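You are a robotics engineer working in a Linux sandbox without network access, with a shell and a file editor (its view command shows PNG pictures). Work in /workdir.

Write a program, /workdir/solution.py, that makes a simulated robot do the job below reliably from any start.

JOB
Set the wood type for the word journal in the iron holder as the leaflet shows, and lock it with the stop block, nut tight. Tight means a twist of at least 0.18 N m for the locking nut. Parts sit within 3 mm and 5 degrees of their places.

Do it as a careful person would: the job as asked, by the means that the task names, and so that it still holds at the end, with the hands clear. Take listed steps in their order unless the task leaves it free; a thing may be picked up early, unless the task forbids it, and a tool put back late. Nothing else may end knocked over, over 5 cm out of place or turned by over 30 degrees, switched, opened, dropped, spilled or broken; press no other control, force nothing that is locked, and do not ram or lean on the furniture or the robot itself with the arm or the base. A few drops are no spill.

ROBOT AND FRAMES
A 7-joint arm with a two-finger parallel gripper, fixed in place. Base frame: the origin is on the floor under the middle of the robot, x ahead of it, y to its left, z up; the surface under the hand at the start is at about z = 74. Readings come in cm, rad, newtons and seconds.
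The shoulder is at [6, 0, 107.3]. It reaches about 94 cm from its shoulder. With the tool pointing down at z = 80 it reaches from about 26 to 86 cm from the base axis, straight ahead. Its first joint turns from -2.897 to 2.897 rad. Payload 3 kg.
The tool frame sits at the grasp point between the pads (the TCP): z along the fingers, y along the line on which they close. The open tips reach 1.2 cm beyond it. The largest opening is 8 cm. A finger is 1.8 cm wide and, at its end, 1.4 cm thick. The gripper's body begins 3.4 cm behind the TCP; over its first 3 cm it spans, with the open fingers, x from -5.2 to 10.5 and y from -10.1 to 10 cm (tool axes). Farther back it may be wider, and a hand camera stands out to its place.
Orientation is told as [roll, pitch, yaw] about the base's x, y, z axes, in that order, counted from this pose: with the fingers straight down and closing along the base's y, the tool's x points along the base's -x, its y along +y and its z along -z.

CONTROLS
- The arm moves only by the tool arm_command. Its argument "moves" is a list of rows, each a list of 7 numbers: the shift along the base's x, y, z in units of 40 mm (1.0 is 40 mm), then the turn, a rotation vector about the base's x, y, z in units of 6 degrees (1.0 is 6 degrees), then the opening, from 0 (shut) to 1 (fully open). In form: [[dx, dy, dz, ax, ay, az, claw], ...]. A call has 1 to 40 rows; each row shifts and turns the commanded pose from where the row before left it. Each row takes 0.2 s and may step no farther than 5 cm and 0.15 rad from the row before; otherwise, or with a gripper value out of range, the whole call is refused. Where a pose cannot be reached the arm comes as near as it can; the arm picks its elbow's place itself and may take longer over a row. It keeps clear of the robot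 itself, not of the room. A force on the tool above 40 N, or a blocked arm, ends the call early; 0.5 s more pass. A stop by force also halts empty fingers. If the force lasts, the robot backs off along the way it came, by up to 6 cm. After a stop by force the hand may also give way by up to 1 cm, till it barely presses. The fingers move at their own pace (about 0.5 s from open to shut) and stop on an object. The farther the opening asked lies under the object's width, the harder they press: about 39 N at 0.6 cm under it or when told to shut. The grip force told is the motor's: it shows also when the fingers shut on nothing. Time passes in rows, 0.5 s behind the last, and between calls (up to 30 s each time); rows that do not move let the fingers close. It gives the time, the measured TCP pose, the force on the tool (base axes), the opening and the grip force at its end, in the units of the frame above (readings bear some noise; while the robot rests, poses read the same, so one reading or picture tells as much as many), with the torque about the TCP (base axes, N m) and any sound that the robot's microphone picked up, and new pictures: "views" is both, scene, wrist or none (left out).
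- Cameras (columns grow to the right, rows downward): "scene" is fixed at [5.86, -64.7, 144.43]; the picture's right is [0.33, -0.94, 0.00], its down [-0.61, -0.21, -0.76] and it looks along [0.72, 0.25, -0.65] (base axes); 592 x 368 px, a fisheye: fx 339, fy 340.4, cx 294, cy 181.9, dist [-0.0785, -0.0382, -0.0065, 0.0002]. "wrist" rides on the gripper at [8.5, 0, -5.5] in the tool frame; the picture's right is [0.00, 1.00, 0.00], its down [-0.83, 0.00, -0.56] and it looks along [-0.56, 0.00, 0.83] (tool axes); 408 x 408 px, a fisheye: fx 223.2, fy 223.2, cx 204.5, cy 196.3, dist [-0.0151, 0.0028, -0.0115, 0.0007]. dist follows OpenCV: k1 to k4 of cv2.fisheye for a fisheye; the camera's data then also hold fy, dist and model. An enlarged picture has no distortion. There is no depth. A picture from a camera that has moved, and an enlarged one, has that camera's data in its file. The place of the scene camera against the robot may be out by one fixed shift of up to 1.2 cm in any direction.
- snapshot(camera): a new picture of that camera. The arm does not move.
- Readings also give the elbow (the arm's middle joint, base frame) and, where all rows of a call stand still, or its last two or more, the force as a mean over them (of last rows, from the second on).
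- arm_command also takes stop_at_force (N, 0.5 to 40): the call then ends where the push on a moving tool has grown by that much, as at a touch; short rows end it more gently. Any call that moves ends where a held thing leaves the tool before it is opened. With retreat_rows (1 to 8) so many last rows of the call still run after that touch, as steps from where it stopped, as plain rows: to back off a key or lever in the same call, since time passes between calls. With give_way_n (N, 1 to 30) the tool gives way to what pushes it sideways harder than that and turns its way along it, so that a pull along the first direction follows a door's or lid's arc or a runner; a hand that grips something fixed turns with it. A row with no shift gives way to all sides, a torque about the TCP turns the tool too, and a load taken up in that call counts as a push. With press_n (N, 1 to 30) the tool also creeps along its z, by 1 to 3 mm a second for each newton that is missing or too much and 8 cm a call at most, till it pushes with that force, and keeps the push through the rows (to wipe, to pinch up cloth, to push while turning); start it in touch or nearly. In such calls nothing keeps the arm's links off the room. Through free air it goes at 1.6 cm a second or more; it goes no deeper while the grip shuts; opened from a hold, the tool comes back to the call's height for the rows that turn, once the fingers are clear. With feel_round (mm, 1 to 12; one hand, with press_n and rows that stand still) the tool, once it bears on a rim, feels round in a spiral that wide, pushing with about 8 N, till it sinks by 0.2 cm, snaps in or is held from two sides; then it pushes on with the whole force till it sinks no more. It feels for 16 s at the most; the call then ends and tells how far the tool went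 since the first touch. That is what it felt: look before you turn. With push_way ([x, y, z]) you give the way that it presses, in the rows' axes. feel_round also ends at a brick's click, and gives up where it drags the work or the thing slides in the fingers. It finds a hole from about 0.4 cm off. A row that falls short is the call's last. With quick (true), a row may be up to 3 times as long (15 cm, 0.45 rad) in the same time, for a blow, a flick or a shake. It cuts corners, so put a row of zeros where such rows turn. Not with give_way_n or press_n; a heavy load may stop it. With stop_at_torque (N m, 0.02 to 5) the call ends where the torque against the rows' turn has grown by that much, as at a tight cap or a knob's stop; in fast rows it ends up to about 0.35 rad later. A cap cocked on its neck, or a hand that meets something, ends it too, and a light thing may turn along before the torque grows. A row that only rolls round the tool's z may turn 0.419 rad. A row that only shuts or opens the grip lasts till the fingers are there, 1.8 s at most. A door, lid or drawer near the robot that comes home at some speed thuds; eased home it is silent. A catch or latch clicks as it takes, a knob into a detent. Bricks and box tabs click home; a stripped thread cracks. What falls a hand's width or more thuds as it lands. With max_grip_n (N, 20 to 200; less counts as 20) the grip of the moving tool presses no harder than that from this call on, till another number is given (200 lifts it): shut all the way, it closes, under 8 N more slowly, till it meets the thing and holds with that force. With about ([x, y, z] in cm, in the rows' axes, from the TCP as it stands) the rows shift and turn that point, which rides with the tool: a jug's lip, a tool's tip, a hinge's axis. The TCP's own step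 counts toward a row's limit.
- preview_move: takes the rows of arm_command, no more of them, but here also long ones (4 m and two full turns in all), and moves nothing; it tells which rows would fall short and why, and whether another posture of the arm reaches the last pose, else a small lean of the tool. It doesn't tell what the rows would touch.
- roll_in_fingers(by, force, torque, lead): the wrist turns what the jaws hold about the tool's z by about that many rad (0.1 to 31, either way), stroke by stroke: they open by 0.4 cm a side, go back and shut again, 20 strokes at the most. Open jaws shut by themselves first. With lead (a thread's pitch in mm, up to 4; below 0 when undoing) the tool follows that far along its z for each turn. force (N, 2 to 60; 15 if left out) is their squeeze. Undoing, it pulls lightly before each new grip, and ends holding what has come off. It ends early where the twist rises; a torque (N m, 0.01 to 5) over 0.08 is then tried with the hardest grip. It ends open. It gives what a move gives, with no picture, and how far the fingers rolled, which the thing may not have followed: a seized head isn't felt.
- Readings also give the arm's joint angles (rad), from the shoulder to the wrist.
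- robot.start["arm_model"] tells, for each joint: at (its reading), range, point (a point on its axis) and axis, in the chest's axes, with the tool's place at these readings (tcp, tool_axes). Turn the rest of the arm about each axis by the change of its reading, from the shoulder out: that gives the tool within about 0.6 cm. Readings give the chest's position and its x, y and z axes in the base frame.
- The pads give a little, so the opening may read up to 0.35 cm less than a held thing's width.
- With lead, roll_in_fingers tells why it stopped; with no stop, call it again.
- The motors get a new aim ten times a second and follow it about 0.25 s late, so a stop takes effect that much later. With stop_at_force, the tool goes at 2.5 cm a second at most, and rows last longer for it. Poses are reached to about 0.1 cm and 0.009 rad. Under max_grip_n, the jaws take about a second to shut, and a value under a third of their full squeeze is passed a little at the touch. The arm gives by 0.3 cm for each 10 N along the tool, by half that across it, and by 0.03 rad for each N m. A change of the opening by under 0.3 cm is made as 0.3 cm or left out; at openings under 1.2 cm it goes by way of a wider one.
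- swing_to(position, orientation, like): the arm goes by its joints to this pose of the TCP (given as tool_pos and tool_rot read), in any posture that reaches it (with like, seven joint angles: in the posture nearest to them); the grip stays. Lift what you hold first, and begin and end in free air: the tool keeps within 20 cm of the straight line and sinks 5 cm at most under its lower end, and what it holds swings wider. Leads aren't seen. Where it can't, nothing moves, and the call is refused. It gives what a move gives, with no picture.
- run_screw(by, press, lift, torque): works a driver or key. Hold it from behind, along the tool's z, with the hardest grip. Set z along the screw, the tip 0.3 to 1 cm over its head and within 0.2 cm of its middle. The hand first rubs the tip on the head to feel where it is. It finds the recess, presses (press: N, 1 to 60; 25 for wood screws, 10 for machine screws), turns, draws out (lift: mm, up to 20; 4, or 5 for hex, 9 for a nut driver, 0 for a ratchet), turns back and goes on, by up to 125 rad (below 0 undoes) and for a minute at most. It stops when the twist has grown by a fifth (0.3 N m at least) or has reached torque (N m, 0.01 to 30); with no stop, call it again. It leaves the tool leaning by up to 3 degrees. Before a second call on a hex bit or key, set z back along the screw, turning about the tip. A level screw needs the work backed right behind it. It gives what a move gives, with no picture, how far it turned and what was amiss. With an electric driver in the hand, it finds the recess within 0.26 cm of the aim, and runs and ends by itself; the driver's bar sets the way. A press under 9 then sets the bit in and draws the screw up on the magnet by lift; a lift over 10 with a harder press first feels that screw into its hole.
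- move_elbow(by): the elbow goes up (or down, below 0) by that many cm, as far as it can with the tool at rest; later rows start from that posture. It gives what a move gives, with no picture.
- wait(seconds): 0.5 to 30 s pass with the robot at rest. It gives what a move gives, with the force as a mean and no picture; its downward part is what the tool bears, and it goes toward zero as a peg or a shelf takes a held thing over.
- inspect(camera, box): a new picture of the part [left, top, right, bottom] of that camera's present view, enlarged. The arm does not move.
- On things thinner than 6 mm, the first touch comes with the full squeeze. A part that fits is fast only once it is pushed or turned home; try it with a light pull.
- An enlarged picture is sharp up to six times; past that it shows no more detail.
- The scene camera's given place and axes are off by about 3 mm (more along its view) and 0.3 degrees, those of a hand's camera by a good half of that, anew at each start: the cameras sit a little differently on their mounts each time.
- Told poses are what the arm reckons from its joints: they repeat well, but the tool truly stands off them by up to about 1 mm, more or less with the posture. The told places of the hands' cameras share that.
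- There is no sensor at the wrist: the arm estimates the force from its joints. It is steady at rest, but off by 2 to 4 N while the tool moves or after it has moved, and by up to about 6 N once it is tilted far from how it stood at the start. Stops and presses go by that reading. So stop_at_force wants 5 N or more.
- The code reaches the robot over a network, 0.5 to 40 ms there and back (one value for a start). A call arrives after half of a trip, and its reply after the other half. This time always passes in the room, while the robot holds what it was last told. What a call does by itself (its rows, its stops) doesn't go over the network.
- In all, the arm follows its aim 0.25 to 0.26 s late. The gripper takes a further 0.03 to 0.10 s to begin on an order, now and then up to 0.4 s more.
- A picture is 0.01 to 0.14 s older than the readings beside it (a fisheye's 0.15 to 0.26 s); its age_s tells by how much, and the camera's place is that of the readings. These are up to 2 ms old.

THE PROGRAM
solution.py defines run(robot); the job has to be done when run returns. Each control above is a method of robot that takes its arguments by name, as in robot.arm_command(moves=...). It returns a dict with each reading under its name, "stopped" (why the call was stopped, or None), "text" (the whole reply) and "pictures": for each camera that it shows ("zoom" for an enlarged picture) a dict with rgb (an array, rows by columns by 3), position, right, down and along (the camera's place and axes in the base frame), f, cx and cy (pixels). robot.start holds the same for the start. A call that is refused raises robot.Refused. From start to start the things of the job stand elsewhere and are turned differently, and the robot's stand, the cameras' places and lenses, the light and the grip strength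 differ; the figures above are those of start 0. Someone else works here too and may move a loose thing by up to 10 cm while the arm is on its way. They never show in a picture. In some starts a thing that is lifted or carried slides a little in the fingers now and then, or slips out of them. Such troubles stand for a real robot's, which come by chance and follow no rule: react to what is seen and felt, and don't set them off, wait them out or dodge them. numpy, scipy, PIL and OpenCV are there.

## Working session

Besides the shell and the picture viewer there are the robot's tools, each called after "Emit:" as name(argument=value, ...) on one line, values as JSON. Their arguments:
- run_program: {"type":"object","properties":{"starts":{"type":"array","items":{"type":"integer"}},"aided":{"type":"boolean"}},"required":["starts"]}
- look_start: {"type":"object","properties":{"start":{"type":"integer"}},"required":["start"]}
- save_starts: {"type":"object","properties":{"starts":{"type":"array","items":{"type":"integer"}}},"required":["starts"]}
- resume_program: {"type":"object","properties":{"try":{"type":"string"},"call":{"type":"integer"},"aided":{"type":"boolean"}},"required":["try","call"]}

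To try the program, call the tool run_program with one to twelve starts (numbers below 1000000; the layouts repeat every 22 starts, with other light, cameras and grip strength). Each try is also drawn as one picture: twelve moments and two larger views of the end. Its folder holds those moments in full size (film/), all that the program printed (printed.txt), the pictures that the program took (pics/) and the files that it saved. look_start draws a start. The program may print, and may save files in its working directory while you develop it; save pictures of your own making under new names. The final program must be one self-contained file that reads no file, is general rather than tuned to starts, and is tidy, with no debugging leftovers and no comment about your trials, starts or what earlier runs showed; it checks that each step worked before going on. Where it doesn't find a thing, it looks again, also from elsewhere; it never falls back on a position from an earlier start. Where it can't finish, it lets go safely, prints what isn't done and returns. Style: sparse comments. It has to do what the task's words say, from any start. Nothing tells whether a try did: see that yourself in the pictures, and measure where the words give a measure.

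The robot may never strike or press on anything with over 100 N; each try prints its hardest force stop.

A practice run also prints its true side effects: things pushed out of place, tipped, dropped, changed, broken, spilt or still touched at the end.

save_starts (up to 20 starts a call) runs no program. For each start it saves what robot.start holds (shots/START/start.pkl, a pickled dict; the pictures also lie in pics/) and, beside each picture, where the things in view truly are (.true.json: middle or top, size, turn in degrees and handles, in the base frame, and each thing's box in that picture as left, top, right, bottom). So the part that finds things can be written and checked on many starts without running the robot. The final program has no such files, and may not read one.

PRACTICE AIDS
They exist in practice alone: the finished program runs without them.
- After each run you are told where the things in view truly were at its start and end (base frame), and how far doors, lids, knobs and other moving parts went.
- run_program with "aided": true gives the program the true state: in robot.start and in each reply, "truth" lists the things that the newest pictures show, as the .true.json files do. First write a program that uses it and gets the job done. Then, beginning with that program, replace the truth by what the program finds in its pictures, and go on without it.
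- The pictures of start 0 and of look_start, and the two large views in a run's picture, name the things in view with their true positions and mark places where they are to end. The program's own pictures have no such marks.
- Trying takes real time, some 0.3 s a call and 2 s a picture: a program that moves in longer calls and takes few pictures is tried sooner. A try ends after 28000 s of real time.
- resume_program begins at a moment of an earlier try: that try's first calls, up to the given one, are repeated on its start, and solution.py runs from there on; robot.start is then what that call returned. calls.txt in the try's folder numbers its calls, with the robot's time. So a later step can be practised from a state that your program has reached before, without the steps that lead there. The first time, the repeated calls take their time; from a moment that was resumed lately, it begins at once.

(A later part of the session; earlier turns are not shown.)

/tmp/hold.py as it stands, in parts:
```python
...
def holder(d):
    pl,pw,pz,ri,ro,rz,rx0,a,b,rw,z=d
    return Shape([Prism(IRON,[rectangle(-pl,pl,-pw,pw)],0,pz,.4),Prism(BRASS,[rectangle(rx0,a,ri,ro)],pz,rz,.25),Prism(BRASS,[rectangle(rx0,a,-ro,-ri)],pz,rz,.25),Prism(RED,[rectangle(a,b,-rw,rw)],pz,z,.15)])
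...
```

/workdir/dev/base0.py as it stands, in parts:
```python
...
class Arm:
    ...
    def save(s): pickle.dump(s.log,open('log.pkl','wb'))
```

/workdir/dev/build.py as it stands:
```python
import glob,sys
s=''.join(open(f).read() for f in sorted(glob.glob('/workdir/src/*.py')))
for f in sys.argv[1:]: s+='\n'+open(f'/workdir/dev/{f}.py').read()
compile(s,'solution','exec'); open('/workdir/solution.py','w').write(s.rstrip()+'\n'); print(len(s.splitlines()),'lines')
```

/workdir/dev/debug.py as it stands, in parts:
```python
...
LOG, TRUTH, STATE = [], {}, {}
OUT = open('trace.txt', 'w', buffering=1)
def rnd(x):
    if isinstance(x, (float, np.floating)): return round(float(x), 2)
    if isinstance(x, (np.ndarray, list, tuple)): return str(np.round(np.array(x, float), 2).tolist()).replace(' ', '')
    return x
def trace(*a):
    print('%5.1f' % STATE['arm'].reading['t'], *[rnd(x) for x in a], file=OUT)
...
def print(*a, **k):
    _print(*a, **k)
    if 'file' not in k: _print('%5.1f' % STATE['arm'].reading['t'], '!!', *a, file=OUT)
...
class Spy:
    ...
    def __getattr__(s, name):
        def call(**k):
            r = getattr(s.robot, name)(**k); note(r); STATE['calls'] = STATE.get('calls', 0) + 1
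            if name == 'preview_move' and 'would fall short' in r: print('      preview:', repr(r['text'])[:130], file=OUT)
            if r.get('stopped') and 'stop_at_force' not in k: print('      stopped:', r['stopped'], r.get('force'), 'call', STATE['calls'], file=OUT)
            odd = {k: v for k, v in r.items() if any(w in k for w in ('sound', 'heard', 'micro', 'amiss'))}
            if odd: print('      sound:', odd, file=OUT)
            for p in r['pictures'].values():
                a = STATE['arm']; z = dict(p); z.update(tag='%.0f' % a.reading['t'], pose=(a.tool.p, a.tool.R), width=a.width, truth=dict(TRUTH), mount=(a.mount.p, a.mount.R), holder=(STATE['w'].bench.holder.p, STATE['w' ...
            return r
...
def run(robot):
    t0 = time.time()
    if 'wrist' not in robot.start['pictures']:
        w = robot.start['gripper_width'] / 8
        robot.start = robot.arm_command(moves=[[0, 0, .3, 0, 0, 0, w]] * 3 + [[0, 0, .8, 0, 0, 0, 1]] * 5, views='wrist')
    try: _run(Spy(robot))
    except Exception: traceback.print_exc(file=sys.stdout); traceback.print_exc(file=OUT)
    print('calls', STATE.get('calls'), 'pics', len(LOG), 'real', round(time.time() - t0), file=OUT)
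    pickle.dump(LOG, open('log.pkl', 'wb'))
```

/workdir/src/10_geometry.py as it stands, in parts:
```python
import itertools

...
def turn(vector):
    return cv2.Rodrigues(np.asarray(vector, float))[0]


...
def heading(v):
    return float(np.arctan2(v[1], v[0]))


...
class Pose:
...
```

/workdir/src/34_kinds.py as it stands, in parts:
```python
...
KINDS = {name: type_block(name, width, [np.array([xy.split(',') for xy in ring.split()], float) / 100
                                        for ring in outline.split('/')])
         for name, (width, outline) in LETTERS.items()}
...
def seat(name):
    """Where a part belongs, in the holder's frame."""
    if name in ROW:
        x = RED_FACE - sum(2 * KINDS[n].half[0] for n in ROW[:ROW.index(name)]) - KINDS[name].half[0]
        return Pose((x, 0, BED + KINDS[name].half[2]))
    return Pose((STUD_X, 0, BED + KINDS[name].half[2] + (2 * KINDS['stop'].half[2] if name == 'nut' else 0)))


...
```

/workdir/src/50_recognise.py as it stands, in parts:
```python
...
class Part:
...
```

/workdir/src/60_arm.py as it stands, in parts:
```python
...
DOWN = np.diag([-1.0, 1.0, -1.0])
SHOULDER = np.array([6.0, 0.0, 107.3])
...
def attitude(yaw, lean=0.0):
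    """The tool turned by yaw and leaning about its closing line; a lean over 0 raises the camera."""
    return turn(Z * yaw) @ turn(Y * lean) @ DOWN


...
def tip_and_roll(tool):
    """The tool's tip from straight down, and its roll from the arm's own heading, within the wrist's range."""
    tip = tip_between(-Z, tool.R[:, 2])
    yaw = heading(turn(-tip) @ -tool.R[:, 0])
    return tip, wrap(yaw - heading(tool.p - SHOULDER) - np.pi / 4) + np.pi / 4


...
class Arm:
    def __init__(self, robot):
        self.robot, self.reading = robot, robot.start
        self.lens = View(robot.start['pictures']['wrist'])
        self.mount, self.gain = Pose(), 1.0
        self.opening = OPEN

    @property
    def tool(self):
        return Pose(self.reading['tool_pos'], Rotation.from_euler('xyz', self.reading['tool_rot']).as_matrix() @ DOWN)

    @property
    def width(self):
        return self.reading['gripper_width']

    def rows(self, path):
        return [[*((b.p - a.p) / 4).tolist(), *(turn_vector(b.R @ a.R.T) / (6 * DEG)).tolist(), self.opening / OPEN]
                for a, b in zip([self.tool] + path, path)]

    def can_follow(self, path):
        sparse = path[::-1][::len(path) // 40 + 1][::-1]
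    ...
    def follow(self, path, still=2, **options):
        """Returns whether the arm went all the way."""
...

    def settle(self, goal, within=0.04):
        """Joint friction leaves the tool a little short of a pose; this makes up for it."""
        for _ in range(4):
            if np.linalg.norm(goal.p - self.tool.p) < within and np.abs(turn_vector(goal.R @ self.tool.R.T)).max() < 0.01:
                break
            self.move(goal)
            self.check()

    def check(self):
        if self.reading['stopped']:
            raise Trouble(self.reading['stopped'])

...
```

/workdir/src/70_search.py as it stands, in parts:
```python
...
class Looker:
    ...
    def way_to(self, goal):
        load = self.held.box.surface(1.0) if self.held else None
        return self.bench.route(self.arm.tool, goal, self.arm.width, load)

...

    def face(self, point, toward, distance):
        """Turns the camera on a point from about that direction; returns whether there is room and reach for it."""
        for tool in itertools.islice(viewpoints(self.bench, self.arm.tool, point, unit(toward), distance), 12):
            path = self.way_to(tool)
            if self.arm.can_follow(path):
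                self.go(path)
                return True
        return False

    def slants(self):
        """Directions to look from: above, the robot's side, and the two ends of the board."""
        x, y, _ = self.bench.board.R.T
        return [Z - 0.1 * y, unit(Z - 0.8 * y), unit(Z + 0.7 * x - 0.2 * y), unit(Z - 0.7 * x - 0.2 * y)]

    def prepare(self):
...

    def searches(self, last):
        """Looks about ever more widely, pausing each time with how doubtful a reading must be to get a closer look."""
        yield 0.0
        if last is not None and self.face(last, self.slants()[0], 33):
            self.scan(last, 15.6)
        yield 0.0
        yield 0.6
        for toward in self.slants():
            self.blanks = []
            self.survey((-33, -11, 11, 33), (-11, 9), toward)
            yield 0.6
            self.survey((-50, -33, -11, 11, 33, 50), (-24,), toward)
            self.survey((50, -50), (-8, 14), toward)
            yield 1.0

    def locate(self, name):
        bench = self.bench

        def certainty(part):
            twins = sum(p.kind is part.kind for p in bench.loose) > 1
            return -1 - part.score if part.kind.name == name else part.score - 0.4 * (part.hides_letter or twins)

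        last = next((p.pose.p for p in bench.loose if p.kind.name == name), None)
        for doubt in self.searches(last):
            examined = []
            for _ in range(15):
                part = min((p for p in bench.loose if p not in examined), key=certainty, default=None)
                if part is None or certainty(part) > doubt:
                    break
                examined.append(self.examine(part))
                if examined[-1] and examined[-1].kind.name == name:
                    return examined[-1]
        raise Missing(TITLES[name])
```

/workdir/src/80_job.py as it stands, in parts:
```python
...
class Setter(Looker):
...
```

```bash
cd /workdir && head -90 runs/024_start55/trace.txt | cut -c1-150
```

```text
645.9 holder 0.31 [-0.26,0.34] 0.09
649.8 leaflet [[-22.14,18.94,-0.77],[22.26,18.98,-0.77],[0.04,33.25,23.89]]
665.3 holder 0.53 [0.05,-0.05] 0.17 [-0.3,-0.09,0.03] [-0.27,0.35,-0.08]
670.1 saw 1 [-20.75,2.04,0.8] T 0.88 0.47 [42.55,54.49,76.04]
673.9 saw 1 [-1.73,-0.31,0.8] A 0.74 16.89 [55.2,40.53,77.73]
673.9 saw 1 [-4.14,-0.3,0.8] flower 0.75 14.49 [51.9,43.58,77.35]
689.4 saw 1 [-2.87,-0.36,0.8] L 0.85 0.88 [53.32,42.14,77.27]
692.4 saw 1 [7.26,0.3,0.8] U 0.88 3.98 [60.01,35.28,77.43]
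692.4 saw 1 [9.66,0.29,0.8] O 0.88 1.4 [61.76,33.52,77.39]
692.4 saw 1 [4.92,0.24,0.8] R 0.85 3.04 [58.39,36.91,77.42]
692.4 saw 1 [2.52,0.25,0.8] N 0.88 3.88 [56.74,38.71,77.26]
692.4 saw 1 [19.99,0.38,0.8] E 0.85 0.26 [70.74,26.17,76.1]
715.5 saw 1 [-7.78,-1.04,0.8] nut 0.78 19.58 [49.07,45.36,77.32]
724.4 saw 1 [42.52,-0.65,0.8] J 0.52 173.77 [86.81,7.83,75.13]
      preview: "would fall short: row 1, 2, 3, 4, 5 (row 1: the arm would meet the robot's body; short by 2.0 cm and 0.017 rad; another posture o
      preview: 'would fall short: row 13, 14, 15, 16, 17, 18, 19, 20, 21, 22 (row 13: joint 1 at its end (1 is at the shoulder); short by 2.3 cm 
      preview: 'would fall short: row 13, 14, 15, 16, 17, 18, 19, 20, 21 (row 13: joint 1 at its end (1 is at the shoulder); short by 3.4 cm and 
      preview: 'would fall short: row 12, 13, 14, 15, 16, 17, 18, 19, 20, 21, 22 (row 12: joint 1 at its end (1 is at the shoulder); short by 2.1
      preview: 'would fall short: row 12, 13, 14, 15, 16, 17, 18, 19, 20 (row 12: joint 1 at its end (1 is at the shoulder); short by 3.0 cm and 
      preview: 'would fall short: row 14, 15, 16, 17, 18, 19, 20, 21 (row 14: joint 1 at its end (1 is at the shoulder); short by 4.4 cm and 0.05
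      preview: 'would fall short: row 14, 15, 16, 17, 18, 19, 20, 21, 22 (row 14: joint 1 at its end (1 is at the shoulder); short by 4.1 cm and 
      preview: 'would fall short: row 13, 14, 15, 16, 17, 18, 19, 20, 21, 22 (row 13: joint 1 at its end (1 is at the shoulder); short by 4.5 cm 
      preview: 'would fall short: row 13, 14, 15, 16, 17, 18, 19, 20, 21 (row 13: joint 1 at its end (1 is at the shoulder); short by 0.8 cm and 
      preview: 'would fall short: row 15, 16, 17, 18, 19, 20 (row 15: joint 1 at its end (1 is at the shoulder); short by 3.4 cm and 0.052 rad; a
      preview: 'would fall short: row 14, 15, 16, 17, 18, 19, 20, 21 (row 14: joint 1 at its end (1 is at the shoulder); short by 0.4 cm and 0.0 
      preview: 'would fall short: row 13, 14, 15, 16, 17, 18, 19, 20, 21, 22 (row 13: joint 1 at its end (1 is at the shoulder); short by 0.3 cm 
      preview: 'would fall short: row 11, 12, 13, 14, 15, 16, 17, 18, 19, 20 (row 11: joint 1 at its end (1 is at the shoulder); short by 1.0 cm 
      preview: 'would fall short: row 18, 19, 20, 21, 22 (row 18: joint 1 at its end (1 is at the shoulder); short by 3.2 cm and 0.035 rad; anoth
      preview: 'would fall short: row 17, 18, 19, 20, 21, 22, 23 (row 17: joint 1 at its end (1 is at the shoulder); short by 0.9 cm and 0.0 rad;
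      preview: 'would fall short: row 18, 19, 20, 21 (row 18: joint 1 at its end (1 is at the shoulder); short by 3.1 cm and 0.035 rad; another p
      preview: 'would fall short: row 16, 17, 18, 19, 20, 21, 22, 23 (row 16: joint 1 at its end (1 is at the shoulder); short by 2.8 cm and 0.01
      preview: 'would fall short: row 16, 17, 18, 19, 20, 21, 22 (row 16: joint 1 at its end (1 is at the shoulder); short by 3.7 cm and 0.052 ra
      preview: 'would fall short: row 16, 17, 18, 19, 20, 21, 22 (row 16: joint 1 at its end (1 is at the shoulder); short by 3.4 cm and 0.052 ra
      preview: 'would fall short: row 15, 16, 17, 18, 19, 20, 21, 22, 23, 24 (row 15: joint 1 at its end (1 is at the shoulder); short by 1.9 cm 
      preview: 'would fall short: row 15, 16, 17, 18, 19, 20, 21, 22 (row 15: joint 1 at its end (1 is at the shoulder); short by 0.3 cm and 0.0 
      preview: 'would fall short: row 18, 19, 20, 21, 22 (row 18: joint 1 at its end (1 is at the shoulder); short by 2.0 cm and 0.017 rad; anoth
      preview: 'would fall short: row 15, 16, 17, 18, 19, 20, 21, 22 (row 15: joint 1 at its end (1 is at the shoulder); short by 2.1 cm and 0.01
      preview: 'would fall short: row 18, 19, 20, 21 (row 18: joint 1 at its end (1 is at the shoulder); short by 0.9 cm and 0.017 rad; another p
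      preview: 'would fall short: row 17, 18, 19, 20, 21, 22 (row 17: joint 1 at its end (1 is at the shoulder); short by 3.7 cm and 0.017 rad; a
757.2 saw 1 [-1.22,0.21,2.83] A 0.88 2.37 [54.93,40.5,77.39]
764.9 saw 2 [-1.38,-0.05,2.31] A 0.77 0.25 [54.89,40.46,77.21]
764.9 examined A 0.77 0.73 0.0 [54.88,40.44,77.25]
      preview: 'would fall short: row 4, 5 (row 4: joint 1 at its end (1 is at the shoulder); short by 1.5 cm and 0.105 rad; another posture of t
      preview: 'would fall short: row 5, 6 (row 5: joint 1 at its end (1 is at the shoulder); short by 1.1 cm and 0.087 rad; another posture of t
      preview: 'would fall short: row 4, 5, 6 (row 4: joint 1 at its end (1 is at the shoulder); short by 0.9 cm and 0.07 rad; another posture of
      preview: 'would fall short: row 7, 8 (row 7: joint 1 at its end (1 is at the shoulder); short by 0.4 cm and 0.035 rad; another posture of t
      preview: 'would fall short: row 6, 7, 8, 9 (row 6: joint 1 at its end (1 is at the shoulder); short by 0.9 cm and 0.087 rad; another postur
769.1 saw 1 [-5.71,0.05,2.45] flower 0.86 2.04 [51.63,43.65,77.6]
773.0 saw 2 [-5.93,-0.07,2.38] flower 0.83 1.76 [51.66,43.65,77.29]
773.0 examined flower 0.83 0.71 0.0 [51.65,43.67,77.25]
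773.0 saw 1 [-10.22,4.6,0.8] nut 0.7 74.41 [50.9,48.7,76.24]
      preview: 'would fall short: row 3, 4, 5 (row 3: joint 1 at its end (1 is at the shoulder); short by 0.6 cm and 0.052 rad; another posture o
      preview: 'would fall short: row 4, 5, 6 (row 4: joint 1 at its end (1 is at the shoulder); short by 0.5 cm and 0.035 rad; another posture o
      preview: 'would fall short: row 4, 5, 6 (row 4: joint 1 at its end (1 is at the shoulder); short by 1.4 cm and 0.105 rad; another posture o
      preview: 'would fall short: row 7, 8 (row 7: joint 1 at its end (1 is at the shoulder); short by 0.6 cm and 0.087 rad; another posture of t
      preview: 'would fall short: row 5, 6, 7, 8, 9 (row 5: joint 1 at its end (1 is at the shoulder); short by 0.6 cm and 0.07 rad; another post
784.2 saw 1 [-8.98,-0.67,2.42] nut 0.68 20.87 [49.52,46.14,77.79]
      preview: 'would fall short: row 1 (row 1: joint 1 at its end (1 is at the shoulder); short by 0.2 cm and 0.052 rad; another posture of the 
      preview: 'would fall short: row 1 (row 1: joint 1 at its end (1 is at the shoulder); short by 0.2 cm and 0.105 rad; another posture of the 
      preview: 'would fall short: row 1 (row 1: joint 1 at its end (1 is at the shoulder); short by 0.2 cm and 0.105 rad; another posture of the 
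      preview: 'would fall short: row 1 (row 1: joint 1 at its end (1 is at the shoulder); short by 0.2 cm and 0.105 rad; another posture of the 
      preview: 'would fall short: row 1, 5, 7, 9, 11, 13, 15, 17, 19, 20 (row 1: joint 1 at its end (1 is at the shoulder); short by 0.4 cm and 0
      preview: 'would fall short: row 1, 6, 10, 13, 15, 17, 19, 21, 23 (row 1: joint 1 at its end (1 is at the shoulder); short by 0.4 cm and 0.1
      preview: 'would fall short: row 1, 4, 7, 9, 12, 13, 14, 16 (row 1: joint 1 at its end (1 is at the shoulder); short by 0.3 cm and 0.052 rad
      preview: 'would fall short: row 1 (row 1: joint 1 at its end (1 is at the shoulder); short by 0.1 cm and 0.052 rad; another posture of the 
794.2 saw 2 [-9.27,-0.01,4.2] nut 0.8 6.83 [49.35,46.01,79.12]
794.2 examined nut 0.8 0.8 6.83 [49.35,46.01,79.12]
      preview: 'would fall short: row 3, 4, 5 (row 3: joint 1 at its end (1 is at the shoulder); short by 0.4 cm and 0.052 rad; another posture o
      preview: 'would fall short: row 4, 5, 6 (row 4: joint 1 at its end (1 is at the shoulder); short by 0.4 cm and 0.07 rad; another posture of
      preview: 'would fall short: row 4, 5, 6 (row 4: joint 1 at its end (1 is at the shoulder); short by 1.0 cm and 0.105 rad; another posture o
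      preview: 'would fall short: row 3, 4, 5, 6, 7 (row 3: joint 1 at its end (1 is at the shoulder); short by 0.8 cm and 0.087 rad; another pos
      preview: 'would fall short: row 6, 7, 8 (row 6: joint 1 at its end (1 is at the shoulder); short by 0.3 cm and 0.087 rad; another posture o
      preview: 'would fall short: row 4, 5, 6, 7, 8 (row 4: joint 1 at its end (1 is at the shoulder); short by 0.8 cm and 0.105 rad; another pos
      preview: 'would fall short: row 6, 7, 8, 9 (row 6: joint 1 at its end (1 is at the shoulder); short by 0.8 cm and 0.105 rad; another postur
      preview: 'would fall short: row 9, 10 (row 9: joint 1 at its end (1 is at the shoulder); short by 0.1 cm and 0.052 rad; another posture of 
      preview: 'would fall short: row 5, 6, 7, 8, 9 (row 5: joint 1 at its end (1 is at the shoulder); short by 0.5 cm and 0.105 rad; another pos
      preview: 'would fall short: row 9, 10, 11, 12 (row 9: joint 1 at its end (1 is at the shoulder); short by 0.7 cm and 0.105 rad; another pos
      preview: 'would fall short: row 4, 5, 6, 7 (row 4: joint 1 at its end (1 is at the shoulder); short by 0.7 cm and 0.105 rad; another postur
799.0 saw 1 [-3.69,0.03,2.37] L 0.88 2.95 [53.4,42.13,77.3]
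804.8 saw 2 [-3.64,0.03,2.31] L 0.84 0.47 [53.35,42.11,77.21]
804.8 examined L 0.84 0.75 0.0 [53.34,42.08,77.25]
      preview: 'would fall short: row 8 (row 8: joint 1 at its end (1 is at the shoulder); short by 2.2 cm and 0.07 rad; another posture of the a
      preview: 'would fall short: row 6 (row 6: joint 1 at its end (1 is at the shoulder); short by 4.2 cm and 0.087 rad; another posture of the 
808.9 saw 1 [19.93,0.95,1.2] E 0.85 0.31 [70.74,26.01,76.13]
808.9 examined E 0.85 0.91 0.0 [70.75,26.01,76.05]
811.4 saw 1 [3.59,-0.12,2.52] R 0.89 1.63 [58.43,36.86,77.28]
814.7 saw 2 [3.64,-0.11,2.39] R 0.87 0.37 [58.43,36.88,77.3]
814.7 examined R 0.87 0.88 0.0 [58.45,36.89,77.25]
      preview: 'would fall short: row 3, 4, 5, 6 (row 3: joint 1 at its end (1 is at the shoulder); short by 1.5 cm and 0.035 rad; another postur
      preview: 'would fall short: row 4, 5, 6, 7, 8 (row 4: joint 1 at its end (1 is at the shoulder); short by 1.8 cm and 0.052 rad; another pos
```

```bash
cd /workdir && grep -c "joint 1 at its end" runs/0{13,19,21,22}_*/trace.txt; grep -h "preview:" runs/0{13,19,21}_*/trace.txt runs/022_start{53,54,56,58,61,62,63,65,66}/trace.txt | sed 's/row [0-9, ]*(//; s/short by.*//; s/row [0-9]*: //' | sort | uniq -c; python3 - <<'E'
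import pickle
d=pickle.load(open('/workdir/shots/'+sorted(__import__('os').listdir('/workdir/shots'))[0]+'/start.pkl','rb'))
print(d.keys()); print(d['arm_model'])
E
```

```text
runs/013_start10/trace.txt:0
runs/013_start17/trace.txt:0
runs/013_start9/trace.txt:0
runs/019_start13/trace.txt:0
runs/019_start15/trace.txt:0
runs/019_start16/trace.txt:0
runs/019_start20/trace.txt:0
runs/019_start5/trace.txt:0
runs/019_start6/trace.txt:0
runs/021_start44/trace.txt:0
runs/021_start45/trace.txt:0
runs/021_start46/trace.txt:0
runs/021_start47/trace.txt:0
runs/021_start48/trace.txt:0
runs/021_start51/trace.txt:0
runs/021_start52/trace.txt:0
runs/022_start53/trace.txt:0
runs/022_start54/trace.txt:0
runs/022_start55/trace.txt:941
runs/022_start56/trace.txt:0
runs/022_start58/trace.txt:0
runs/022_start61/trace.txt:0
runs/022_start62/trace.txt:0
runs/022_start63/trace.txt:0
runs/022_start65/trace.txt:0
runs/022_start66/trace.txt:0
dict_keys(['stopped', 'text', 't', 'tool_pos', 'tool_rot', 'force', 'moment', 'gripper_width', 'grip_force', 'joint angles', 'elbow', 'chest position', 'chest axes', 'pictures', 'arm_model'])
{'at': [0.03159, -0.32882, 0.01396, 2.51484, 0.00541, 0.95365, 0.04084], 'range': [[-2.86234, 2.86234], [-1.72788, 1.72788], [-2.86234, 2.86234], [0.10472, 3.03687], [-2.86234, 2.86234], [-0.57596, 3.12414], [-3.64774, 2.07694]], 'point': [[6.0, 0.0, 0.0], [6.0, 0.0, 0.0], [-4.2, -0.32, 29.91], [3.6, 0.04, 32.57], [39.69, 1.59, 17.14], [39.69, 1.59, 17.14], [48.5, 1.95, 6.46]], 'axis': [[0.0, 0.0, 1.0], [-0.0316, 0.9995, 0.0], [-0.3228, -0.0102, 0.9464], [-0.0447, 0.999, -0.0045], [0.8159, 0.0339, -0.5772], [-0.0416, 0.9991, -0.0001], [0.0018, 0.0, -1.0]], 'slides': [False, False, False, False, False, False, False], 'tcp': [48.52, 1.95, -3.54], 'tool_axes': [[-1.0, -0.0008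, -0.0018], [-0.0008, 1.0, 0.0], [0.0018, 0.0, -1.0]]}
```

```bash
cd /workdir && cat > dev/wide.py <<'E'
def _work(self):
    self.prepare()
    go = Looker.go
    def logged(s, path):
        go(s, path)
        t = s.arm.tool; w = t((0, 0, -21))
        trace('at', 'r', np.hypot(*(t.p - SHOULDER)[:2]), 'wr', np.hypot(*(w - SHOULDER)[:2]), 'z', t.p[2], 'bear', heading(t.p - SHOULDER), 'tip', tip_and_roll(t)[0], 'roll', tip_and_roll(t)[1], s.arm.reading['joint angles'])
    Looker.go = logged
    for i, d in enumerate(self.searches('J', None)):
        trace('doubt', d)
        if i > 9: break
    self.face(self.bench.holder.p, Z, 25)
Setter.work = _work
E
python3 - <<'E'
def sub(f,a,b):
    s=open(f).read(); assert s.count(a)==1,(f,a,s.count(a)); open(f,'w').write(s.replace(a,b))
S='/workdir/src/70_search.py'
sub(S,"def searches(self, last):","def searches(self, name, last):")
sub(S,"for doubt in self.searches(last):","for doubt in self.searches(name, last):")
sub(S,'''        yield 0.6
        for toward in self.slants():
''','''        yield 0.6
        self.bench.loose.append(Part(KINDS[name], self.bench.holder @ seat(name)))
        yield 0.0
        for toward in self.slants():
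''')
E
python3 dev/build.py debug wide
```

```text
1791 lines
```

Emit:
run_program(starts=[55,0])

```text
start 55: the program ran to its end; ended at 216 s after 349 calls; force stops 0; side effects: none; picture: runs/025_start55/film.png
truly, at the start (base frame, cm): letter j block middle [86.2, 30.5, 75.8], turned 149.0 degrees; letter o block middle [36.0, 65.8, 76.1], turned -27.0 degrees; letter u block middle [76.4, 16.8, 76.1], turned 132.0 degrees; letter r block middle [44.1, 65.4, 76.1], turned 82.0 degrees; letter n block middle [71.5, 38.8, 76.1], turned -168.0 degrees; letter a block middle [31.1, 54.2, 76.1], turned 128.0 degrees; letter l block middle [62.4, 48.8, 76.1], turned 79.0 degrees; flower block middle [63.2, 16.3, 75.7], turned -3.0 degrees; stop block middle [56.5, 59.9, 75.7], turned -121.0 degrees; locking nut middle [71.8, 47.2, 74.7], turned -132.0 degrees
truly, at the end (base frame, cm): letter j block middle [86.2, 30.5, 75.8], turned 149.0 degrees; letter o block middle [36.0, 65.8, 76.1], turned -27.0 degrees; letter u block middle [76.4, 16.8, 76.1], turned 132.0 degrees; letter r block middle [44.1, 65.4, 76.1], turned 82.0 degrees; letter n block middle [71.5, 38.8, 76.1], turned -168.0 degrees; letter a block middle [31.1, 54.2, 76.1], turned 128.0 degrees; letter l block middle [62.4, 48.8, 76.1], turned 79.0 degrees; flower block middle [63.2, 16.3, 75.7], turned -3.0 degrees; stop block middle [56.5, 59.9, 75.7], turned -121.0 degrees; locking nut middle [71.8, 47.2, 74.7], turned -132.0 degrees; iron type holder middle [55.9, 39.6, 77.0], turned -45.0 degrees; blue project board middle [57.3, 41.0, 74.4], turned -45.0 degrees; letter e block middle [70.7, 26.2, 76.1], turned -45.0 degrees; letter t block middle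 [42.4, 54.4, 76.1], turned -45.0 degrees; type leaflet middle [75.5, 61.1, 87.3], turned -45.0 degrees
Not set: the J block, the O block, the U block, the R block, the N block, the A block, the L block, the flower block, the stop block, the nut.

start 0: the program ran to its end; ended at 212 s after 392 calls; force stops 0; side effects: none; picture: runs/025_start0/film.png
truly, at the start (base frame, cm): letter j block middle [72.1, 42.3, 76.1], turned 145.0 degrees; letter o block middle [23.7, 66.3, 76.1], turned -7.0 degrees; letter u block middle [79.1, 41.0, 75.2], turned 63.0 degrees; letter r block middle [34.2, 80.8, 76.1], turned -149.0 degrees; letter n block middle [65.8, 47.0, 76.1], turned -110.0 degrees; letter a block middle [23.3, 73.6, 76.1], turned 164.0 degrees; letter l block middle [55.6, 50.4, 76.1], turned 22.0 degrees; flower block middle [64.8, 23.8, 76.1], turned 45.0 degrees; stop block middle [62.2, 52.8, 75.9], turned -167.0 degrees; locking nut middle [41.4, 69.1, 75.6], turned -116.0 degrees; brown muslin middle [77.3, 9.0, 76.6], its own corners [[76.2, 7.1, 74.1], [83.8, 4.6, 74.8], [71.2, 11.2, 79.5], [71.1, 19.6, 74.1]], 13% lying open
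truly, at the end (base frame, cm): letter j block middle [72.1, 42.3, 76.1], turned 145.0 degrees; letter o block middle [23.7, 66.3, 76.1], turned -7.0 degrees; letter u block middle [79.1, 41.0, 75.2], turned 63.0 degrees; letter r block middle [34.2, 80.8, 76.1], turned -149.0 degrees; letter n block middle [65.8, 47.0, 76.1], turned -110.0 degrees; letter a block middle [23.3, 73.6, 76.1], turned 164.0 degrees; letter l block middle [55.6, 50.4, 76.1], turned 22.0 degrees; flower block middle [64.8, 23.8, 76.1], turned 45.0 degrees; stop block middle [62.2, 52.8, 75.9], turned -167.0 degrees; locking nut middle [41.4, 69.1, 75.6], turned -116.0 degrees; iron type holder middle [45.3, 50.2, 77.0], turned -45.0 degrees; blue project board middle [46.7, 51.6, 74.4], turned -45.0 degrees; letter e block middle [60.1, 36.8, 76.1], turned -45.0 degrees; type leaflet middle [61.8, 73.9, 87.3], turned -45.0 degrees; letter t block middle [31.8, 65.1, 76.1], turned -45.0 degrees
Not set: the J block, the O block, the U block, the R block, the N block, the A block, the L block, the flower block, the stop block, the nut.
```

```bash
cd /workdir && for s in 55 0; do grep -v "saw\|preview" runs/025_start$s/trace.txt | cut -c1-150 | head -62; echo; done
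```

```text
  4.6 holder 0.61 [-0.06,0.12] -0.03
  8.8 leaflet [[-22.09,18.93,-0.78],[22.31,19.03,-0.78],[0.08,33.23,23.91]]
 24.3 holder 0.69 [0.16,0.01] 0.02 [-0.22,-0.05,0.07] [-0.14,0.21,0.02]
 65.2 doubt 0.0
 65.2 doubt 0.0
 65.2 doubt 0.6
 65.2 doubt 0.0
 69.1 at r 52.39 wr 43.31 z 98.8 bear 1.28 tip [0.39,-0.32,0.0] roll 2.74 [-0.06,-0.38,1.45,2.55,0.49,0.23,-3.02]
 71.1 at r 70.95 wr 61.75 z 98.78 bear 1.16 tip [0.35,-0.36,0.0] roll 2.75 [-1.11,-0.64,2.21,1.88,0.58,0.45,-3.06]
 73.2 at r 66.76 wr 57.59 z 98.9 bear 0.88 tip [0.23,-0.44,0.0] roll 2.75 [-1.23,-0.58,2.09,2.04,0.62,0.4,-3.1]
 75.2 at r 46.81 wr 37.81 z 98.79 bear 0.91 tip [0.24,-0.44,0.0] roll 2.73 [-0.11,-0.48,1.2,2.71,0.68,0.24,-3.12]
 77.3 at r 49.14 wr 39.02 z 98.82 bear 0.46 tip [0.23,-0.45,0.0] roll 3.14 [-0.02,-0.18,0.56,2.69,0.47,0.12,-3.5]
 77.3 gone J
 79.3 at r 68.33 wr 58.34 z 98.81 bear 0.54 tip [0.25,-0.43,0.0] roll 3.14 [-0.01,0.39,0.55,2.01,-0.52,0.33,-2.77]
 81.6 at r 76.33 wr 66.25 z 98.83 bear 0.29 tip [0.15,-0.48,0.0] roll 3.14 [-0.1,0.6,0.43,1.67,-0.46,0.45,-2.85]
 83.7 at r 59.45 wr 49.4 z 98.81 bear 0.14 tip [0.07,-0.49,0.0] roll 3.15 [-0.42,0.13,0.54,2.36,-0.26,0.18,-2.95]
 83.7 doubt 0.6
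 88.3 at r 53.44 wr 46.83 z 98.85 bear 1.69 tip [0.39,-0.31,0.0] roll 2.34 [0.26,-0.34,1.49,2.47,-0.13,0.38,-2.11]
 90.2 at r 42.7 wr 36.67 z 98.76 bear 1.46 tip [0.3,-0.39,0.0] roll 2.32 [0.68,-0.53,0.95,2.79,0.06,0.39,-2.22]
 94.5 at r 33.9 wr 25.07 z 98.85 bear 0.96 tip [0.25,-0.44,0.0] roll 2.7 [1.66,-0.94,-0.79,3.01,-1.32,0.84,-1.76]
 96.8 at r 37.54 wr 28.62 z 98.79 bear 0.44 tip [0.01,-0.5,0.0] roll 2.72 [1.34,-0.88,-0.96,2.9,-1.41,0.88,-1.71]
 98.8 at r 49.53 wr 39.45 z 98.88 bear 0.01 tip [0.0,-0.5,0.0] roll 3.14 [1.36,-0.87,-1.4,2.55,-1.48,0.74,-2.17]
100.7 at r 62.44 wr 52.33 z 98.85 bear -0.16 tip [-0.08,-0.49,0.0] roll 3.14 [1.64,-0.9,-1.69,2.14,-1.44,0.77,-2.26]
102.5 at r 72.89 wr 62.86 z 98.82 bear 0.0 tip [-0.0,-0.5,0.0] roll 3.14 [2.12,-1.03,-1.83,1.74,-1.4,0.86,-2.41]
104.6 at r 90.33 wr 76.0 z 97.7 bear 0.16 tip [0.13,-0.74,0.0] roll 3.14 [2.81,-1.39,-1.93,0.86,-1.51,0.72,-2.68]
104.6 doubt 1.0
111.0 at r 50.51 wr 45.79 z 97.97 bear 1.29 tip [0.19,-0.16,0.0] roll -0.42 [2.78,-0.6,-1.44,2.42,-1.03,0.84,1.15]
114.3 at r 69.03 wr 64.31 z 97.91 bear 1.17 tip [0.17,-0.17,0.0] roll -0.4 [1.85,0.54,-0.75,1.8,0.39,0.73,0.18]
116.5 at r 64.11 wr 58.89 z 98.07 bear 0.83 tip [0.19,-0.17,0.0] roll -0.0 [1.61,0.39,-0.81,2.02,0.46,0.64,-0.3]
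118.6 at r 44.09 wr 38.79 z 98.01 bear 0.85 tip [0.19,-0.17,0.0] roll 0.0 [1.61,-0.38,-0.81,2.69,-0.55,0.52,0.39]
120.6 at r 47.79 wr 43.19 z 97.99 bear 0.38 tip [0.18,-0.17,0.0] roll 0.42 [1.56,-0.42,-1.24,2.56,-0.54,0.57,-0.07]
122.7 at r 66.9 wr 62.15 z 98.0 bear 0.49 tip [0.2,-0.16,0.0] roll 0.4 [2.7,-0.62,-2.11,1.87,-0.62,0.76,-0.04]
124.8 at r 75.02 wr 70.24 z 97.94 bear 0.24 tip [0.15,-0.2,0.0] roll 0.4 [2.68,-0.83,-2.22,1.48,-0.67,0.92,-0.07]
126.9 at r 60.09 wr 56.59 z 97.98 bear 0.04 tip [0.19,-0.17,0.0] roll 0.81 [1.95,-0.58,-1.87,2.1,-0.55,0.75,-0.48]
126.9 doubt 0.6
131.7 at r 51.91 wr 48.6 z 98.04 bear 1.72 tip [0.19,-0.16,0.0] roll -0.83 [1.76,-0.02,-0.01,2.4,-0.33,0.63,1.11]
133.6 at r 41.31 wr 38.08 z 98.0 bear 1.5 tip [0.15,-0.19,0.0] roll -0.85 [1.68,-0.33,-0.15,2.72,-0.41,0.63,1.21]
135.8 at r 31.17 wr 26.0 z 97.95 bear 0.87 tip [0.19,-0.16,0.0] roll -0.0 [1.44,-0.95,-0.76,3.03,-0.87,0.82,0.58]
137.9 at r 35.7 wr 30.98 z 98.01 bear 0.26 tip [0.17,-0.19,0.0] roll 0.45 [1.16,-0.99,-1.09,2.87,-1.02,0.88,0.21]
139.9 at r 50.31 wr 46.96 z 98.03 bear -0.12 tip [0.16,-0.19,0.0] roll 0.83 [1.37,-0.94,-1.48,2.38,-1.0,0.94,-0.2]
142.1 at r 66.01 wr 64.23 z 97.98 bear -0.3 tip [0.19,-0.16,0.0] roll 1.18 [1.73,-1.08,-1.73,1.75,-0.94,1.16,-0.69]
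143.9 at r 73.51 wr 69.87 z 97.98 bear -0.09 tip [0.17,-0.2,0.0] roll 0.79 [2.15,-1.09,-1.86,1.48,-0.96,1.12,-0.36]
145.8 at r 83.3 wr 74.35 z 94.76 bear 0.09 tip [0.25,-0.43,0.0] roll 0.42 [2.55,-1.25,-1.98,1.18,-1.08,0.84,-0.06]
145.8 doubt 1.0
151.0 at r 52.68 wr 52.59 z 96.73 bear 1.11 tip [0.0,-0.0,0.0] roll 0.82 [2.83,-0.85,-1.58,2.2,-0.96,1.17,-0.17]
153.7 at r 69.91 wr 68.04 z 97.9 bear 0.71 tip [0.24,0.07,-0.0] roll 1.17 [2.86,-1.11,-1.78,1.57,-0.94,1.2,-0.73]
155.7 at r 50.09 wr 50.08 z 96.76 bear 0.68 tip [0.01,0.0,-0.0] roll 1.22 [2.32,-0.91,-1.51,2.27,-1.0,1.2,-0.54]
158.0 at r 59.95 wr 59.87 z 96.65 bear 0.29 tip [0.0,-0.0,0.0] roll 1.92 [2.25,-1.03,-1.66,1.92,-1.08,1.32,-1.27]
159.8 at r 75.47 wr 75.49 z 98.05 bear 0.41 tip [0.23,0.09,-0.0] roll 1.53 [2.84,-1.23,-1.8,1.12,-0.94,1.43,-1.2]
162.1 at r 79.89 wr 77.96 z 97.98 bear 0.18 tip [0.24,-0.06,0.0] roll 1.16 [2.75,-1.26,-1.88,0.9,-0.94,1.38,-0.91]
164.3 at r 70.11 wr 70.18 z 96.7 bear 0.0 tip [0.0,0.0,-0.0] roll 1.89 [2.3,-1.1,-1.82,1.46,-1.06,1.4,-1.39]
164.3 doubt 0.6
169.3 at r 49.98 wr 50.01 z 96.73 bear 1.52 tip [-0.0,-0.0,0.0] roll 0.42 [2.88,0.01,-1.36,2.36,0.01,0.78,-0.42]
171.2 at r 41.43 wr 41.41 z 96.62 bear 1.18 tip [0.0,0.0,-0.0] roll 0.86 [2.23,-0.47,-1.07,2.61,-0.55,0.85,-0.45]
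173.3 at r 37.46 wr 37.37 z 96.68 bear 0.64 tip [-0.0,-0.01,0.0] roll 1.29 [1.71,-0.76,-1.11,2.7,-0.82,1.01,-0.68]
175.6 at r 48.02 wr 48.14 z 96.67 bear 0.16 tip [-0.0,0.01,0.0] roll 1.95 [1.72,-0.8,-1.48,2.35,-0.92,1.12,-1.31]
177.7 at r 63.32 wr 63.24 z 96.63 bear -0.13 tip [-0.0,-0.0,0.0] roll 2.23 [1.96,-0.93,-1.8,1.79,-0.96,1.25,-1.67]
179.5 at r 76.26 wr 76.2 z 96.71 bear -0.28 tip [-0.0,-0.0,0.0] roll 2.21 [2.29,-1.13,-2.0,1.06,-0.98,1.44,-1.86]
181.8 at r 80.08 wr 77.81 z 100.14 bear 0.02 tip [-0.21,-0.12,0.0] roll 2.07 [2.77,-1.14,-2.06,0.86,-1.18,1.48,-1.72]
185.4 at r 90.36 wr 75.99 z 97.63 bear 0.16 tip [0.12,-0.74,0.0] roll 3.14 [2.82,-1.37,-1.99,0.86,-1.46,0.7,-2.67]
185.4 doubt 1.0
196.1 at r 53.83 wr 53.83 z 96.55 bear 1.04 tip [-0.0,-0.0,0.0] roll -1.58 [2.86,-0.51,-1.75,2.19,-0.64,0.96,2.03]

  4.8 holder 0.38 [-0.04,0.09] -0.08
  9.0 leaflet [[-23.75,17.77,-0.78],[21.02,18.36,-0.78],[-1.55,32.23,23.96]]
 24.6 holder 0.75 [-0.1,0.2] 0.05 [-0.14,-0.04,0.53] [-0.14,0.09,0.09]
 58.4 doubt 0.0
 58.4 doubt 0.0
 58.4 doubt 0.6
 58.4 doubt 0.0
 62.2 at r 60.15 wr 50.99 z 98.77 bear 1.47 tip [0.44,-0.24,0.0] roll 2.75 [0.74,0.18,0.72,2.26,-0.84,0.39,-2.07]
 64.3 at r 76.99 wr 67.86 z 98.82 bear 1.32 tip [0.4,-0.29,0.0] roll 2.76 [0.86,0.67,0.6,1.57,-0.89,0.68,-2.2]
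 66.3 at r 68.91 wr 59.62 z 98.86 bear 1.07 tip [0.32,-0.4,0.0] roll 2.75 [0.57,0.41,0.54,1.93,-0.85,0.5,-2.11]
 68.4 at r 49.72 wr 40.67 z 98.87 bear 1.17 tip [0.35,-0.36,0.0] roll 2.74 [0.55,-0.18,0.62,2.64,-0.43,0.21,-2.34]
 70.5 at r 46.13 wr 36.12 z 98.78 bear 0.72 tip [0.33,-0.37,0.0] roll 3.14 [0.82,-0.25,-0.12,2.8,-0.1,0.1,-3.07]
 70.5 gone J
 72.5 at r 66.18 wr 56.09 z 98.83 bear 0.74 tip [0.34,-0.37,0.0] roll 3.14 [0.86,0.28,-0.11,2.12,0.08,0.24,-3.2]
 74.6 at r 70.37 wr 60.24 z 98.84 bear 0.46 tip [0.22,-0.45,0.0] roll 3.15 [0.65,0.39,-0.19,1.96,0.19,0.3,-3.28]
 76.6 at r 51.73 wr 41.75 z 98.79 bear 0.35 tip [0.17,-0.46,0.0] roll 3.14 [0.62,-0.09,-0.3,2.62,-0.13,0.12,-3.05]
 76.6 doubt 0.6
 81.3 at r 64.84 wr 58.04 z 98.8 bear 1.82 tip [0.43,-0.25,0.0] roll 2.36 [1.07,0.41,0.87,1.99,-1.05,0.78,-1.59]
 83.2 at r 51.84 wr 45.47 z 98.9 bear 1.66 tip [0.38,-0.32,0.0] roll 2.34 [0.8,-0.11,0.9,2.48,-0.64,0.48,-1.76]
 85.2 at r 39.3 wr 33.3 z 98.73 bear 1.34 tip [0.25,-0.44,0.0] roll 2.31 [0.92,-0.52,0.55,2.88,-0.33,0.42,-1.92]
 87.5 at r 33.81 wr 25.06 z 98.84 bear 0.79 tip [0.17,-0.47,0.0] roll 2.71 [1.3,-0.83,-0.61,3.03,-1.18,0.68,-1.83]
 89.6 at r 40.26 wr 30.17 z 98.85 bear 0.23 tip [0.11,-0.49,0.0] roll 3.14 [1.09,-0.76,-1.06,2.85,-1.34,0.55,-2.23]
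 91.4 at r 51.03 wr 40.98 z 98.82 bear -0.01 tip [0.0,-0.5,0.0] roll 3.14 [1.33,-0.56,-1.44,2.52,-1.27,0.47,-2.25]
 93.3 at r 63.02 wr 52.9 z 98.8 bear 0.15 tip [0.07,-0.5,0.0] roll 3.14 [2.04,-0.65,-1.85,2.13,-1.23,0.56,-2.32]
 95.5 at r 82.23 wr 73.06 z 98.83 bear 0.26 tip [0.3,-0.4,0.0] roll 3.52 [2.66,-1.19,-1.93,1.25,-1.09,0.88,-3.13]
 95.5 doubt 1.0
102.9 at r 58.12 wr 53.47 z 98.08 bear 1.49 tip [0.22,-0.12,0.0] roll -0.41 [2.48,0.22,-0.98,2.24,0.14,0.56,0.34]
104.9 at r 75.05 wr 70.24 z 97.91 bear 1.33 tip [0.2,-0.14,0.0] roll -0.39 [1.92,0.74,-0.75,1.5,0.51,0.87,0.14]
107.0 at r 66.94 wr 62.28 z 98.03 bear 1.08 tip [0.15,-0.2,0.0] roll -0.4 [1.92,0.55,-0.91,1.88,0.48,0.73,0.13]
109.3 at r 47.84 wr 43.02 z 98.04 bear 1.19 tip [0.18,-0.18,0.0] roll -0.42 [2.27,-0.31,-1.09,2.55,-0.69,0.61,0.95]
111.4 at r 44.0 wr 38.85 z 97.96 bear 0.72 tip [0.17,-0.18,0.0] roll 0.0 [1.84,-0.63,-1.18,2.64,-0.94,0.71,0.65]
113.4 at r 64.13 wr 58.97 z 98.04 bear 0.74 tip [0.17,-0.18,0.0] roll 0.0 [2.81,-0.64,-1.96,1.97,-0.85,0.8,0.53]
115.7 at r 68.9 wr 64.13 z 97.97 bear 0.41 tip [0.18,-0.17,0.0] roll 0.39 [2.57,-0.81,-1.98,1.76,-0.83,0.89,0.07]
117.7 at r 50.4 wr 45.71 z 98.0 bear 0.28 tip [0.16,-0.19,0.0] roll 0.42 [1.69,-0.56,-1.45,2.45,-0.77,0.66,0.08]
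117.7 doubt 0.6
122.6 at r 66.21 wr 64.29 z 97.99 bear 1.87 tip [0.17,-0.19,0.0] roll -1.18 [2.17,0.4,-0.27,1.81,-0.17,0.86,1.34]
124.7 at r 50.38 wr 47.03 z 98.0 bear 1.69 tip [0.19,-0.16,0.0] roll -0.83 [2.05,-0.07,-0.33,2.44,-0.36,0.62,1.14]
126.7 at r 35.81 wr 31.22 z 97.98 bear 1.31 tip [0.19,-0.16,0.0] roll -0.45 [1.8,-0.62,-0.54,2.9,-0.7,0.67,0.98]
128.7 at r 31.12 wr 25.92 z 98.0 bear 0.7 tip [0.16,-0.19,0.0] roll 0.0 [1.32,-0.99,-0.81,3.02,-0.92,0.86,0.61]
131.0 at r 41.12 wr 37.94 z 97.94 bear 0.07 tip [0.21,-0.15,0.0] roll 0.86 [1.25,-1.03,-1.29,2.66,-1.02,0.97,-0.2]
132.9 at r 51.66 wr 48.25 z 97.99 bear -0.14 tip [0.16,-0.2,0.0] roll 0.82 [1.4,-0.95,-1.5,2.34,-1.01,0.95,-0.19]
134.7 at r 63.77 wr 60.33 z 98.04 bear 0.05 tip [0.19,-0.16,0.0] roll 0.8 [1.98,-0.99,-1.72,1.91,-0.98,1.03,-0.26]
136.8 at r 80.26 wr 75.46 z 97.99 bear 0.25 tip [0.15,-0.2,0.0] roll 0.39 [2.76,-1.15,-1.98,1.12,-1.0,1.17,-0.04]
136.8 doubt 1.0
142.7 at r 52.99 wr 52.95 z 96.63 bear 0.95 tip [0.0,-0.0,0.0] roll 1.21 [2.69,-0.94,-1.56,2.17,-1.03,1.23,-0.53]
144.9 at r 53.59 wr 53.63 z 96.67 bear 0.54 tip [-0.0,0.0,0.0] roll 1.58 [2.3,-1.01,-1.55,2.14,-1.08,1.3,-0.88]
147.5 at r 69.7 wr 69.57 z 96.71 bear 0.61 tip [0.01,-0.0,0.0] roll 1.18 [2.86,-1.36,-1.55,1.47,-1.36,1.6,-0.6]
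149.7 at r 77.53 wr 77.57 z 97.91 bear 0.33 tip [0.23,0.07,-0.0] roll 1.53 [2.86,-1.43,-1.53,0.91,-1.25,1.61,-1.21]
151.6 at r 62.43 wr 62.41 z 96.7 bear 0.19 tip [0.0,-0.0,0.0] roll 1.9 [2.22,-1.36,-1.49,1.79,-1.35,1.6,-1.21]
151.6 doubt 0.6
157.2 at r 61.57 wr 61.55 z 96.67 bear 1.68 tip [0.0,0.0,-0.0] roll 0.41 [2.47,0.46,-0.87,1.92,0.43,0.96,-0.69]
159.1 at r 48.54 wr 48.57 z 96.67 bear 1.49 tip [-0.0,-0.0,0.0] roll 0.42 [2.4,-0.06,-0.9,2.41,-0.07,0.78,-0.37]
161.2 at r 38.12 wr 38.17 z 96.72 bear 1.04 tip [-0.0,0.0,0.0] roll 0.87 [1.94,-0.55,-0.94,2.7,-0.58,0.88,-0.44]
163.5 at r 40.83 wr 40.84 z 96.62 bear 0.46 tip [0.0,0.0,-0.0] roll 1.64 [1.67,-0.71,-1.23,2.6,-0.81,1.0,-1.04]
165.5 at r 51.19 wr 51.16 z 96.69 bear 0.04 tip [-0.0,-0.0,0.0] roll 1.94 [1.71,-0.72,-1.58,2.26,-0.85,1.07,-1.35]
167.4 at r 64.84 wr 64.87 z 96.71 bear -0.15 tip [0.01,0.0,-0.0] roll 2.23 [2.01,-0.89,-1.88,1.73,-0.9,1.23,-1.72]
169.3 at r 76.87 wr 76.88 z 96.71 bear 0.04 tip [-0.0,0.0,0.0] roll 2.21 [2.64,-1.14,-2.03,1.01,-0.97,1.46,-1.87]
173.3 at r 82.19 wr 72.97 z 98.75 bear 0.26 tip [0.3,-0.4,0.0] roll 3.53 [2.63,-1.28,-1.81,1.25,-1.23,0.95,-3.1]
173.3 doubt 1.0
179.4 at r 55.49 wr 50.67 z 100.17 bear 1.1 tip [0.25,-0.03,0.0] roll 3.5 [2.74,-0.97,-1.5,2.23,-1.13,1.03,-2.8]
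190.1 at r 50.12 wr 50.03 z 96.59 bear 0.9 tip [0.0,-0.0,0.0] roll -1.22 [2.52,-0.14,-1.62,2.36,-0.2,0.78,1.36]
192.9 at r 71.12 wr 71.12 z 96.57 bear 0.55 tip [0.0,-0.0,0.0] roll -0.79 [2.85,-1.21,-1.72,1.4,-1.19,1.49,1.31]
```

```bash
cd /workdir && python3 - <<'E'
def sub(f,a,b):
    s=open(f).read(); assert s.count(a)==1,(f,a,s.count(a)); open(f,'w').write(s.replace(a,b))
S='/workdir/src/70_search.py'
sub(S,'''    def face(self, point, toward, distance):
        """Turns the camera on a point from about that direction; returns whether there is room and reach for it."""
''','''    def unwind(self):
        """On long ways round the elbow drifts to one side; this brings it back up, well away from everything."""
        bearing = heading(self.bench.board.p - SHOULDER)
        rest = Pose(SHOULDER + turn(Z * bearing) @ (42, 0, 5), attitude(bearing))
        trace('unwind', self.arm.reading['joint angles'])
        self.arm.follow(self.way_to(rest))
        self.arm.swing(rest, like=[bearing, -0.3, 0.0, 2.4, 0.0, 0.9, 0.0])
        trace('unwound', self.arm.reading['joint angles'], self.arm.tool.p - rest.p, self.arm.reading['text'][:200])

    def face(self, point, toward, distance):
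        """Turns the camera on a point from about that direction; returns whether there is room and reach for it."""
        if self.arm.is_wound_up:
            self.unwind()
''')
A='/workdir/src/60_arm.py'
sub(A,'''    def rows(self, path):''','''    @property
    def is_wound_up(self):
        joints = self.reading['joint angles']
        return abs(joints[0]) > 2.4 or abs(joints[2]) > 1.7

    def rows(self, path):''')
sub(A,'''    def settle(self''','''    def swing(self, goal, like):
        angles = Rotation.from_matrix(goal.R @ DOWN).as_euler('xyz')
        with contextlib.suppress(self.robot.Refused):
            self.reading = self.robot.swing_to(position=goal.p.tolist(), orientation=angles.tolist(), like=like)
        self.check()

    def settle(self''')
sub('/workdir/src/10_geometry.py','import itertools','import contextlib\nimport itertools')
D='/workdir/dev/debug.py'
sub(D,"            if name == 'preview_move' and","""            if 'joint angles' in r: STATE.setdefault('J', []).append([r['t'], *r['joint angles'], r['elbow'][2]])
            if name == 'preview_move' and""")
sub(D,"    pickle.dump(LOG","""    J = np.array(STATE['J']); np.save('joints.npy', J); print('joints', rnd(J.min(0)), rnd(J.max(0)), file=OUT)
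    pickle.dump(LOG""")
E
python3 dev/build.py debug wide
```

```text
1816 lines
```

Emit:
run_program(starts=[55])

```text
start 55: the program ran to its end; ended at 284 s after 255 calls; force stops 0; side effects: none; picture: runs/026_start55/film.png
truly, at the start (base frame, cm): letter j block middle [86.2, 30.5, 75.8], turned 149.0 degrees; letter o block middle [36.0, 65.8, 76.1], turned -27.0 degrees; letter u block middle [76.4, 16.8, 76.1], turned 132.0 degrees; letter r block middle [44.1, 65.4, 76.1], turned 82.0 degrees; letter n block middle [71.5, 38.8, 76.1], turned -168.0 degrees; letter a block middle [31.1, 54.2, 76.1], turned 128.0 degrees; letter l block middle [62.4, 48.8, 76.1], turned 79.0 degrees; flower block middle [63.2, 16.3, 75.7], turned -3.0 degrees; stop block middle [56.5, 59.9, 75.7], turned -121.0 degrees; locking nut middle [71.8, 47.2, 74.7], turned -132.0 degrees
truly, at the end (base frame, cm): letter j block middle [86.2, 30.5, 75.8], turned 149.0 degrees; letter o block middle [36.0, 65.8, 76.1], turned -27.0 degrees; letter u block middle [76.4, 16.8, 76.1], turned 132.0 degrees; letter r block middle [44.1, 65.4, 76.1], turned 82.0 degrees; letter n block middle [71.5, 38.8, 76.1], turned -168.0 degrees; letter a block middle [31.1, 54.2, 76.1], turned 128.0 degrees; letter l block middle [62.4, 48.8, 76.1], turned 79.0 degrees; flower block middle [63.2, 16.3, 75.7], turned -3.0 degrees; stop block middle [56.5, 59.9, 75.7], turned -121.0 degrees; locking nut middle [71.8, 47.2, 74.7], turned -132.0 degrees; iron type holder middle [55.9, 39.6, 77.0], turned -45.0 degrees; blue project board middle [57.3, 41.0, 74.4], turned -45.0 degrees; letter e block middle [70.7, 26.2, 76.1], turned -45.0 degrees; letter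 t block middle [42.4, 54.4, 76.1], turned -45.0 degrees; type leaflet middle [75.5, 61.1, 87.3], turned -45.0 degrees
Not set: the J block, the O block, the U block, the R block, the N block, the A block, the L block, the flower block, the stop block, the nut.
```

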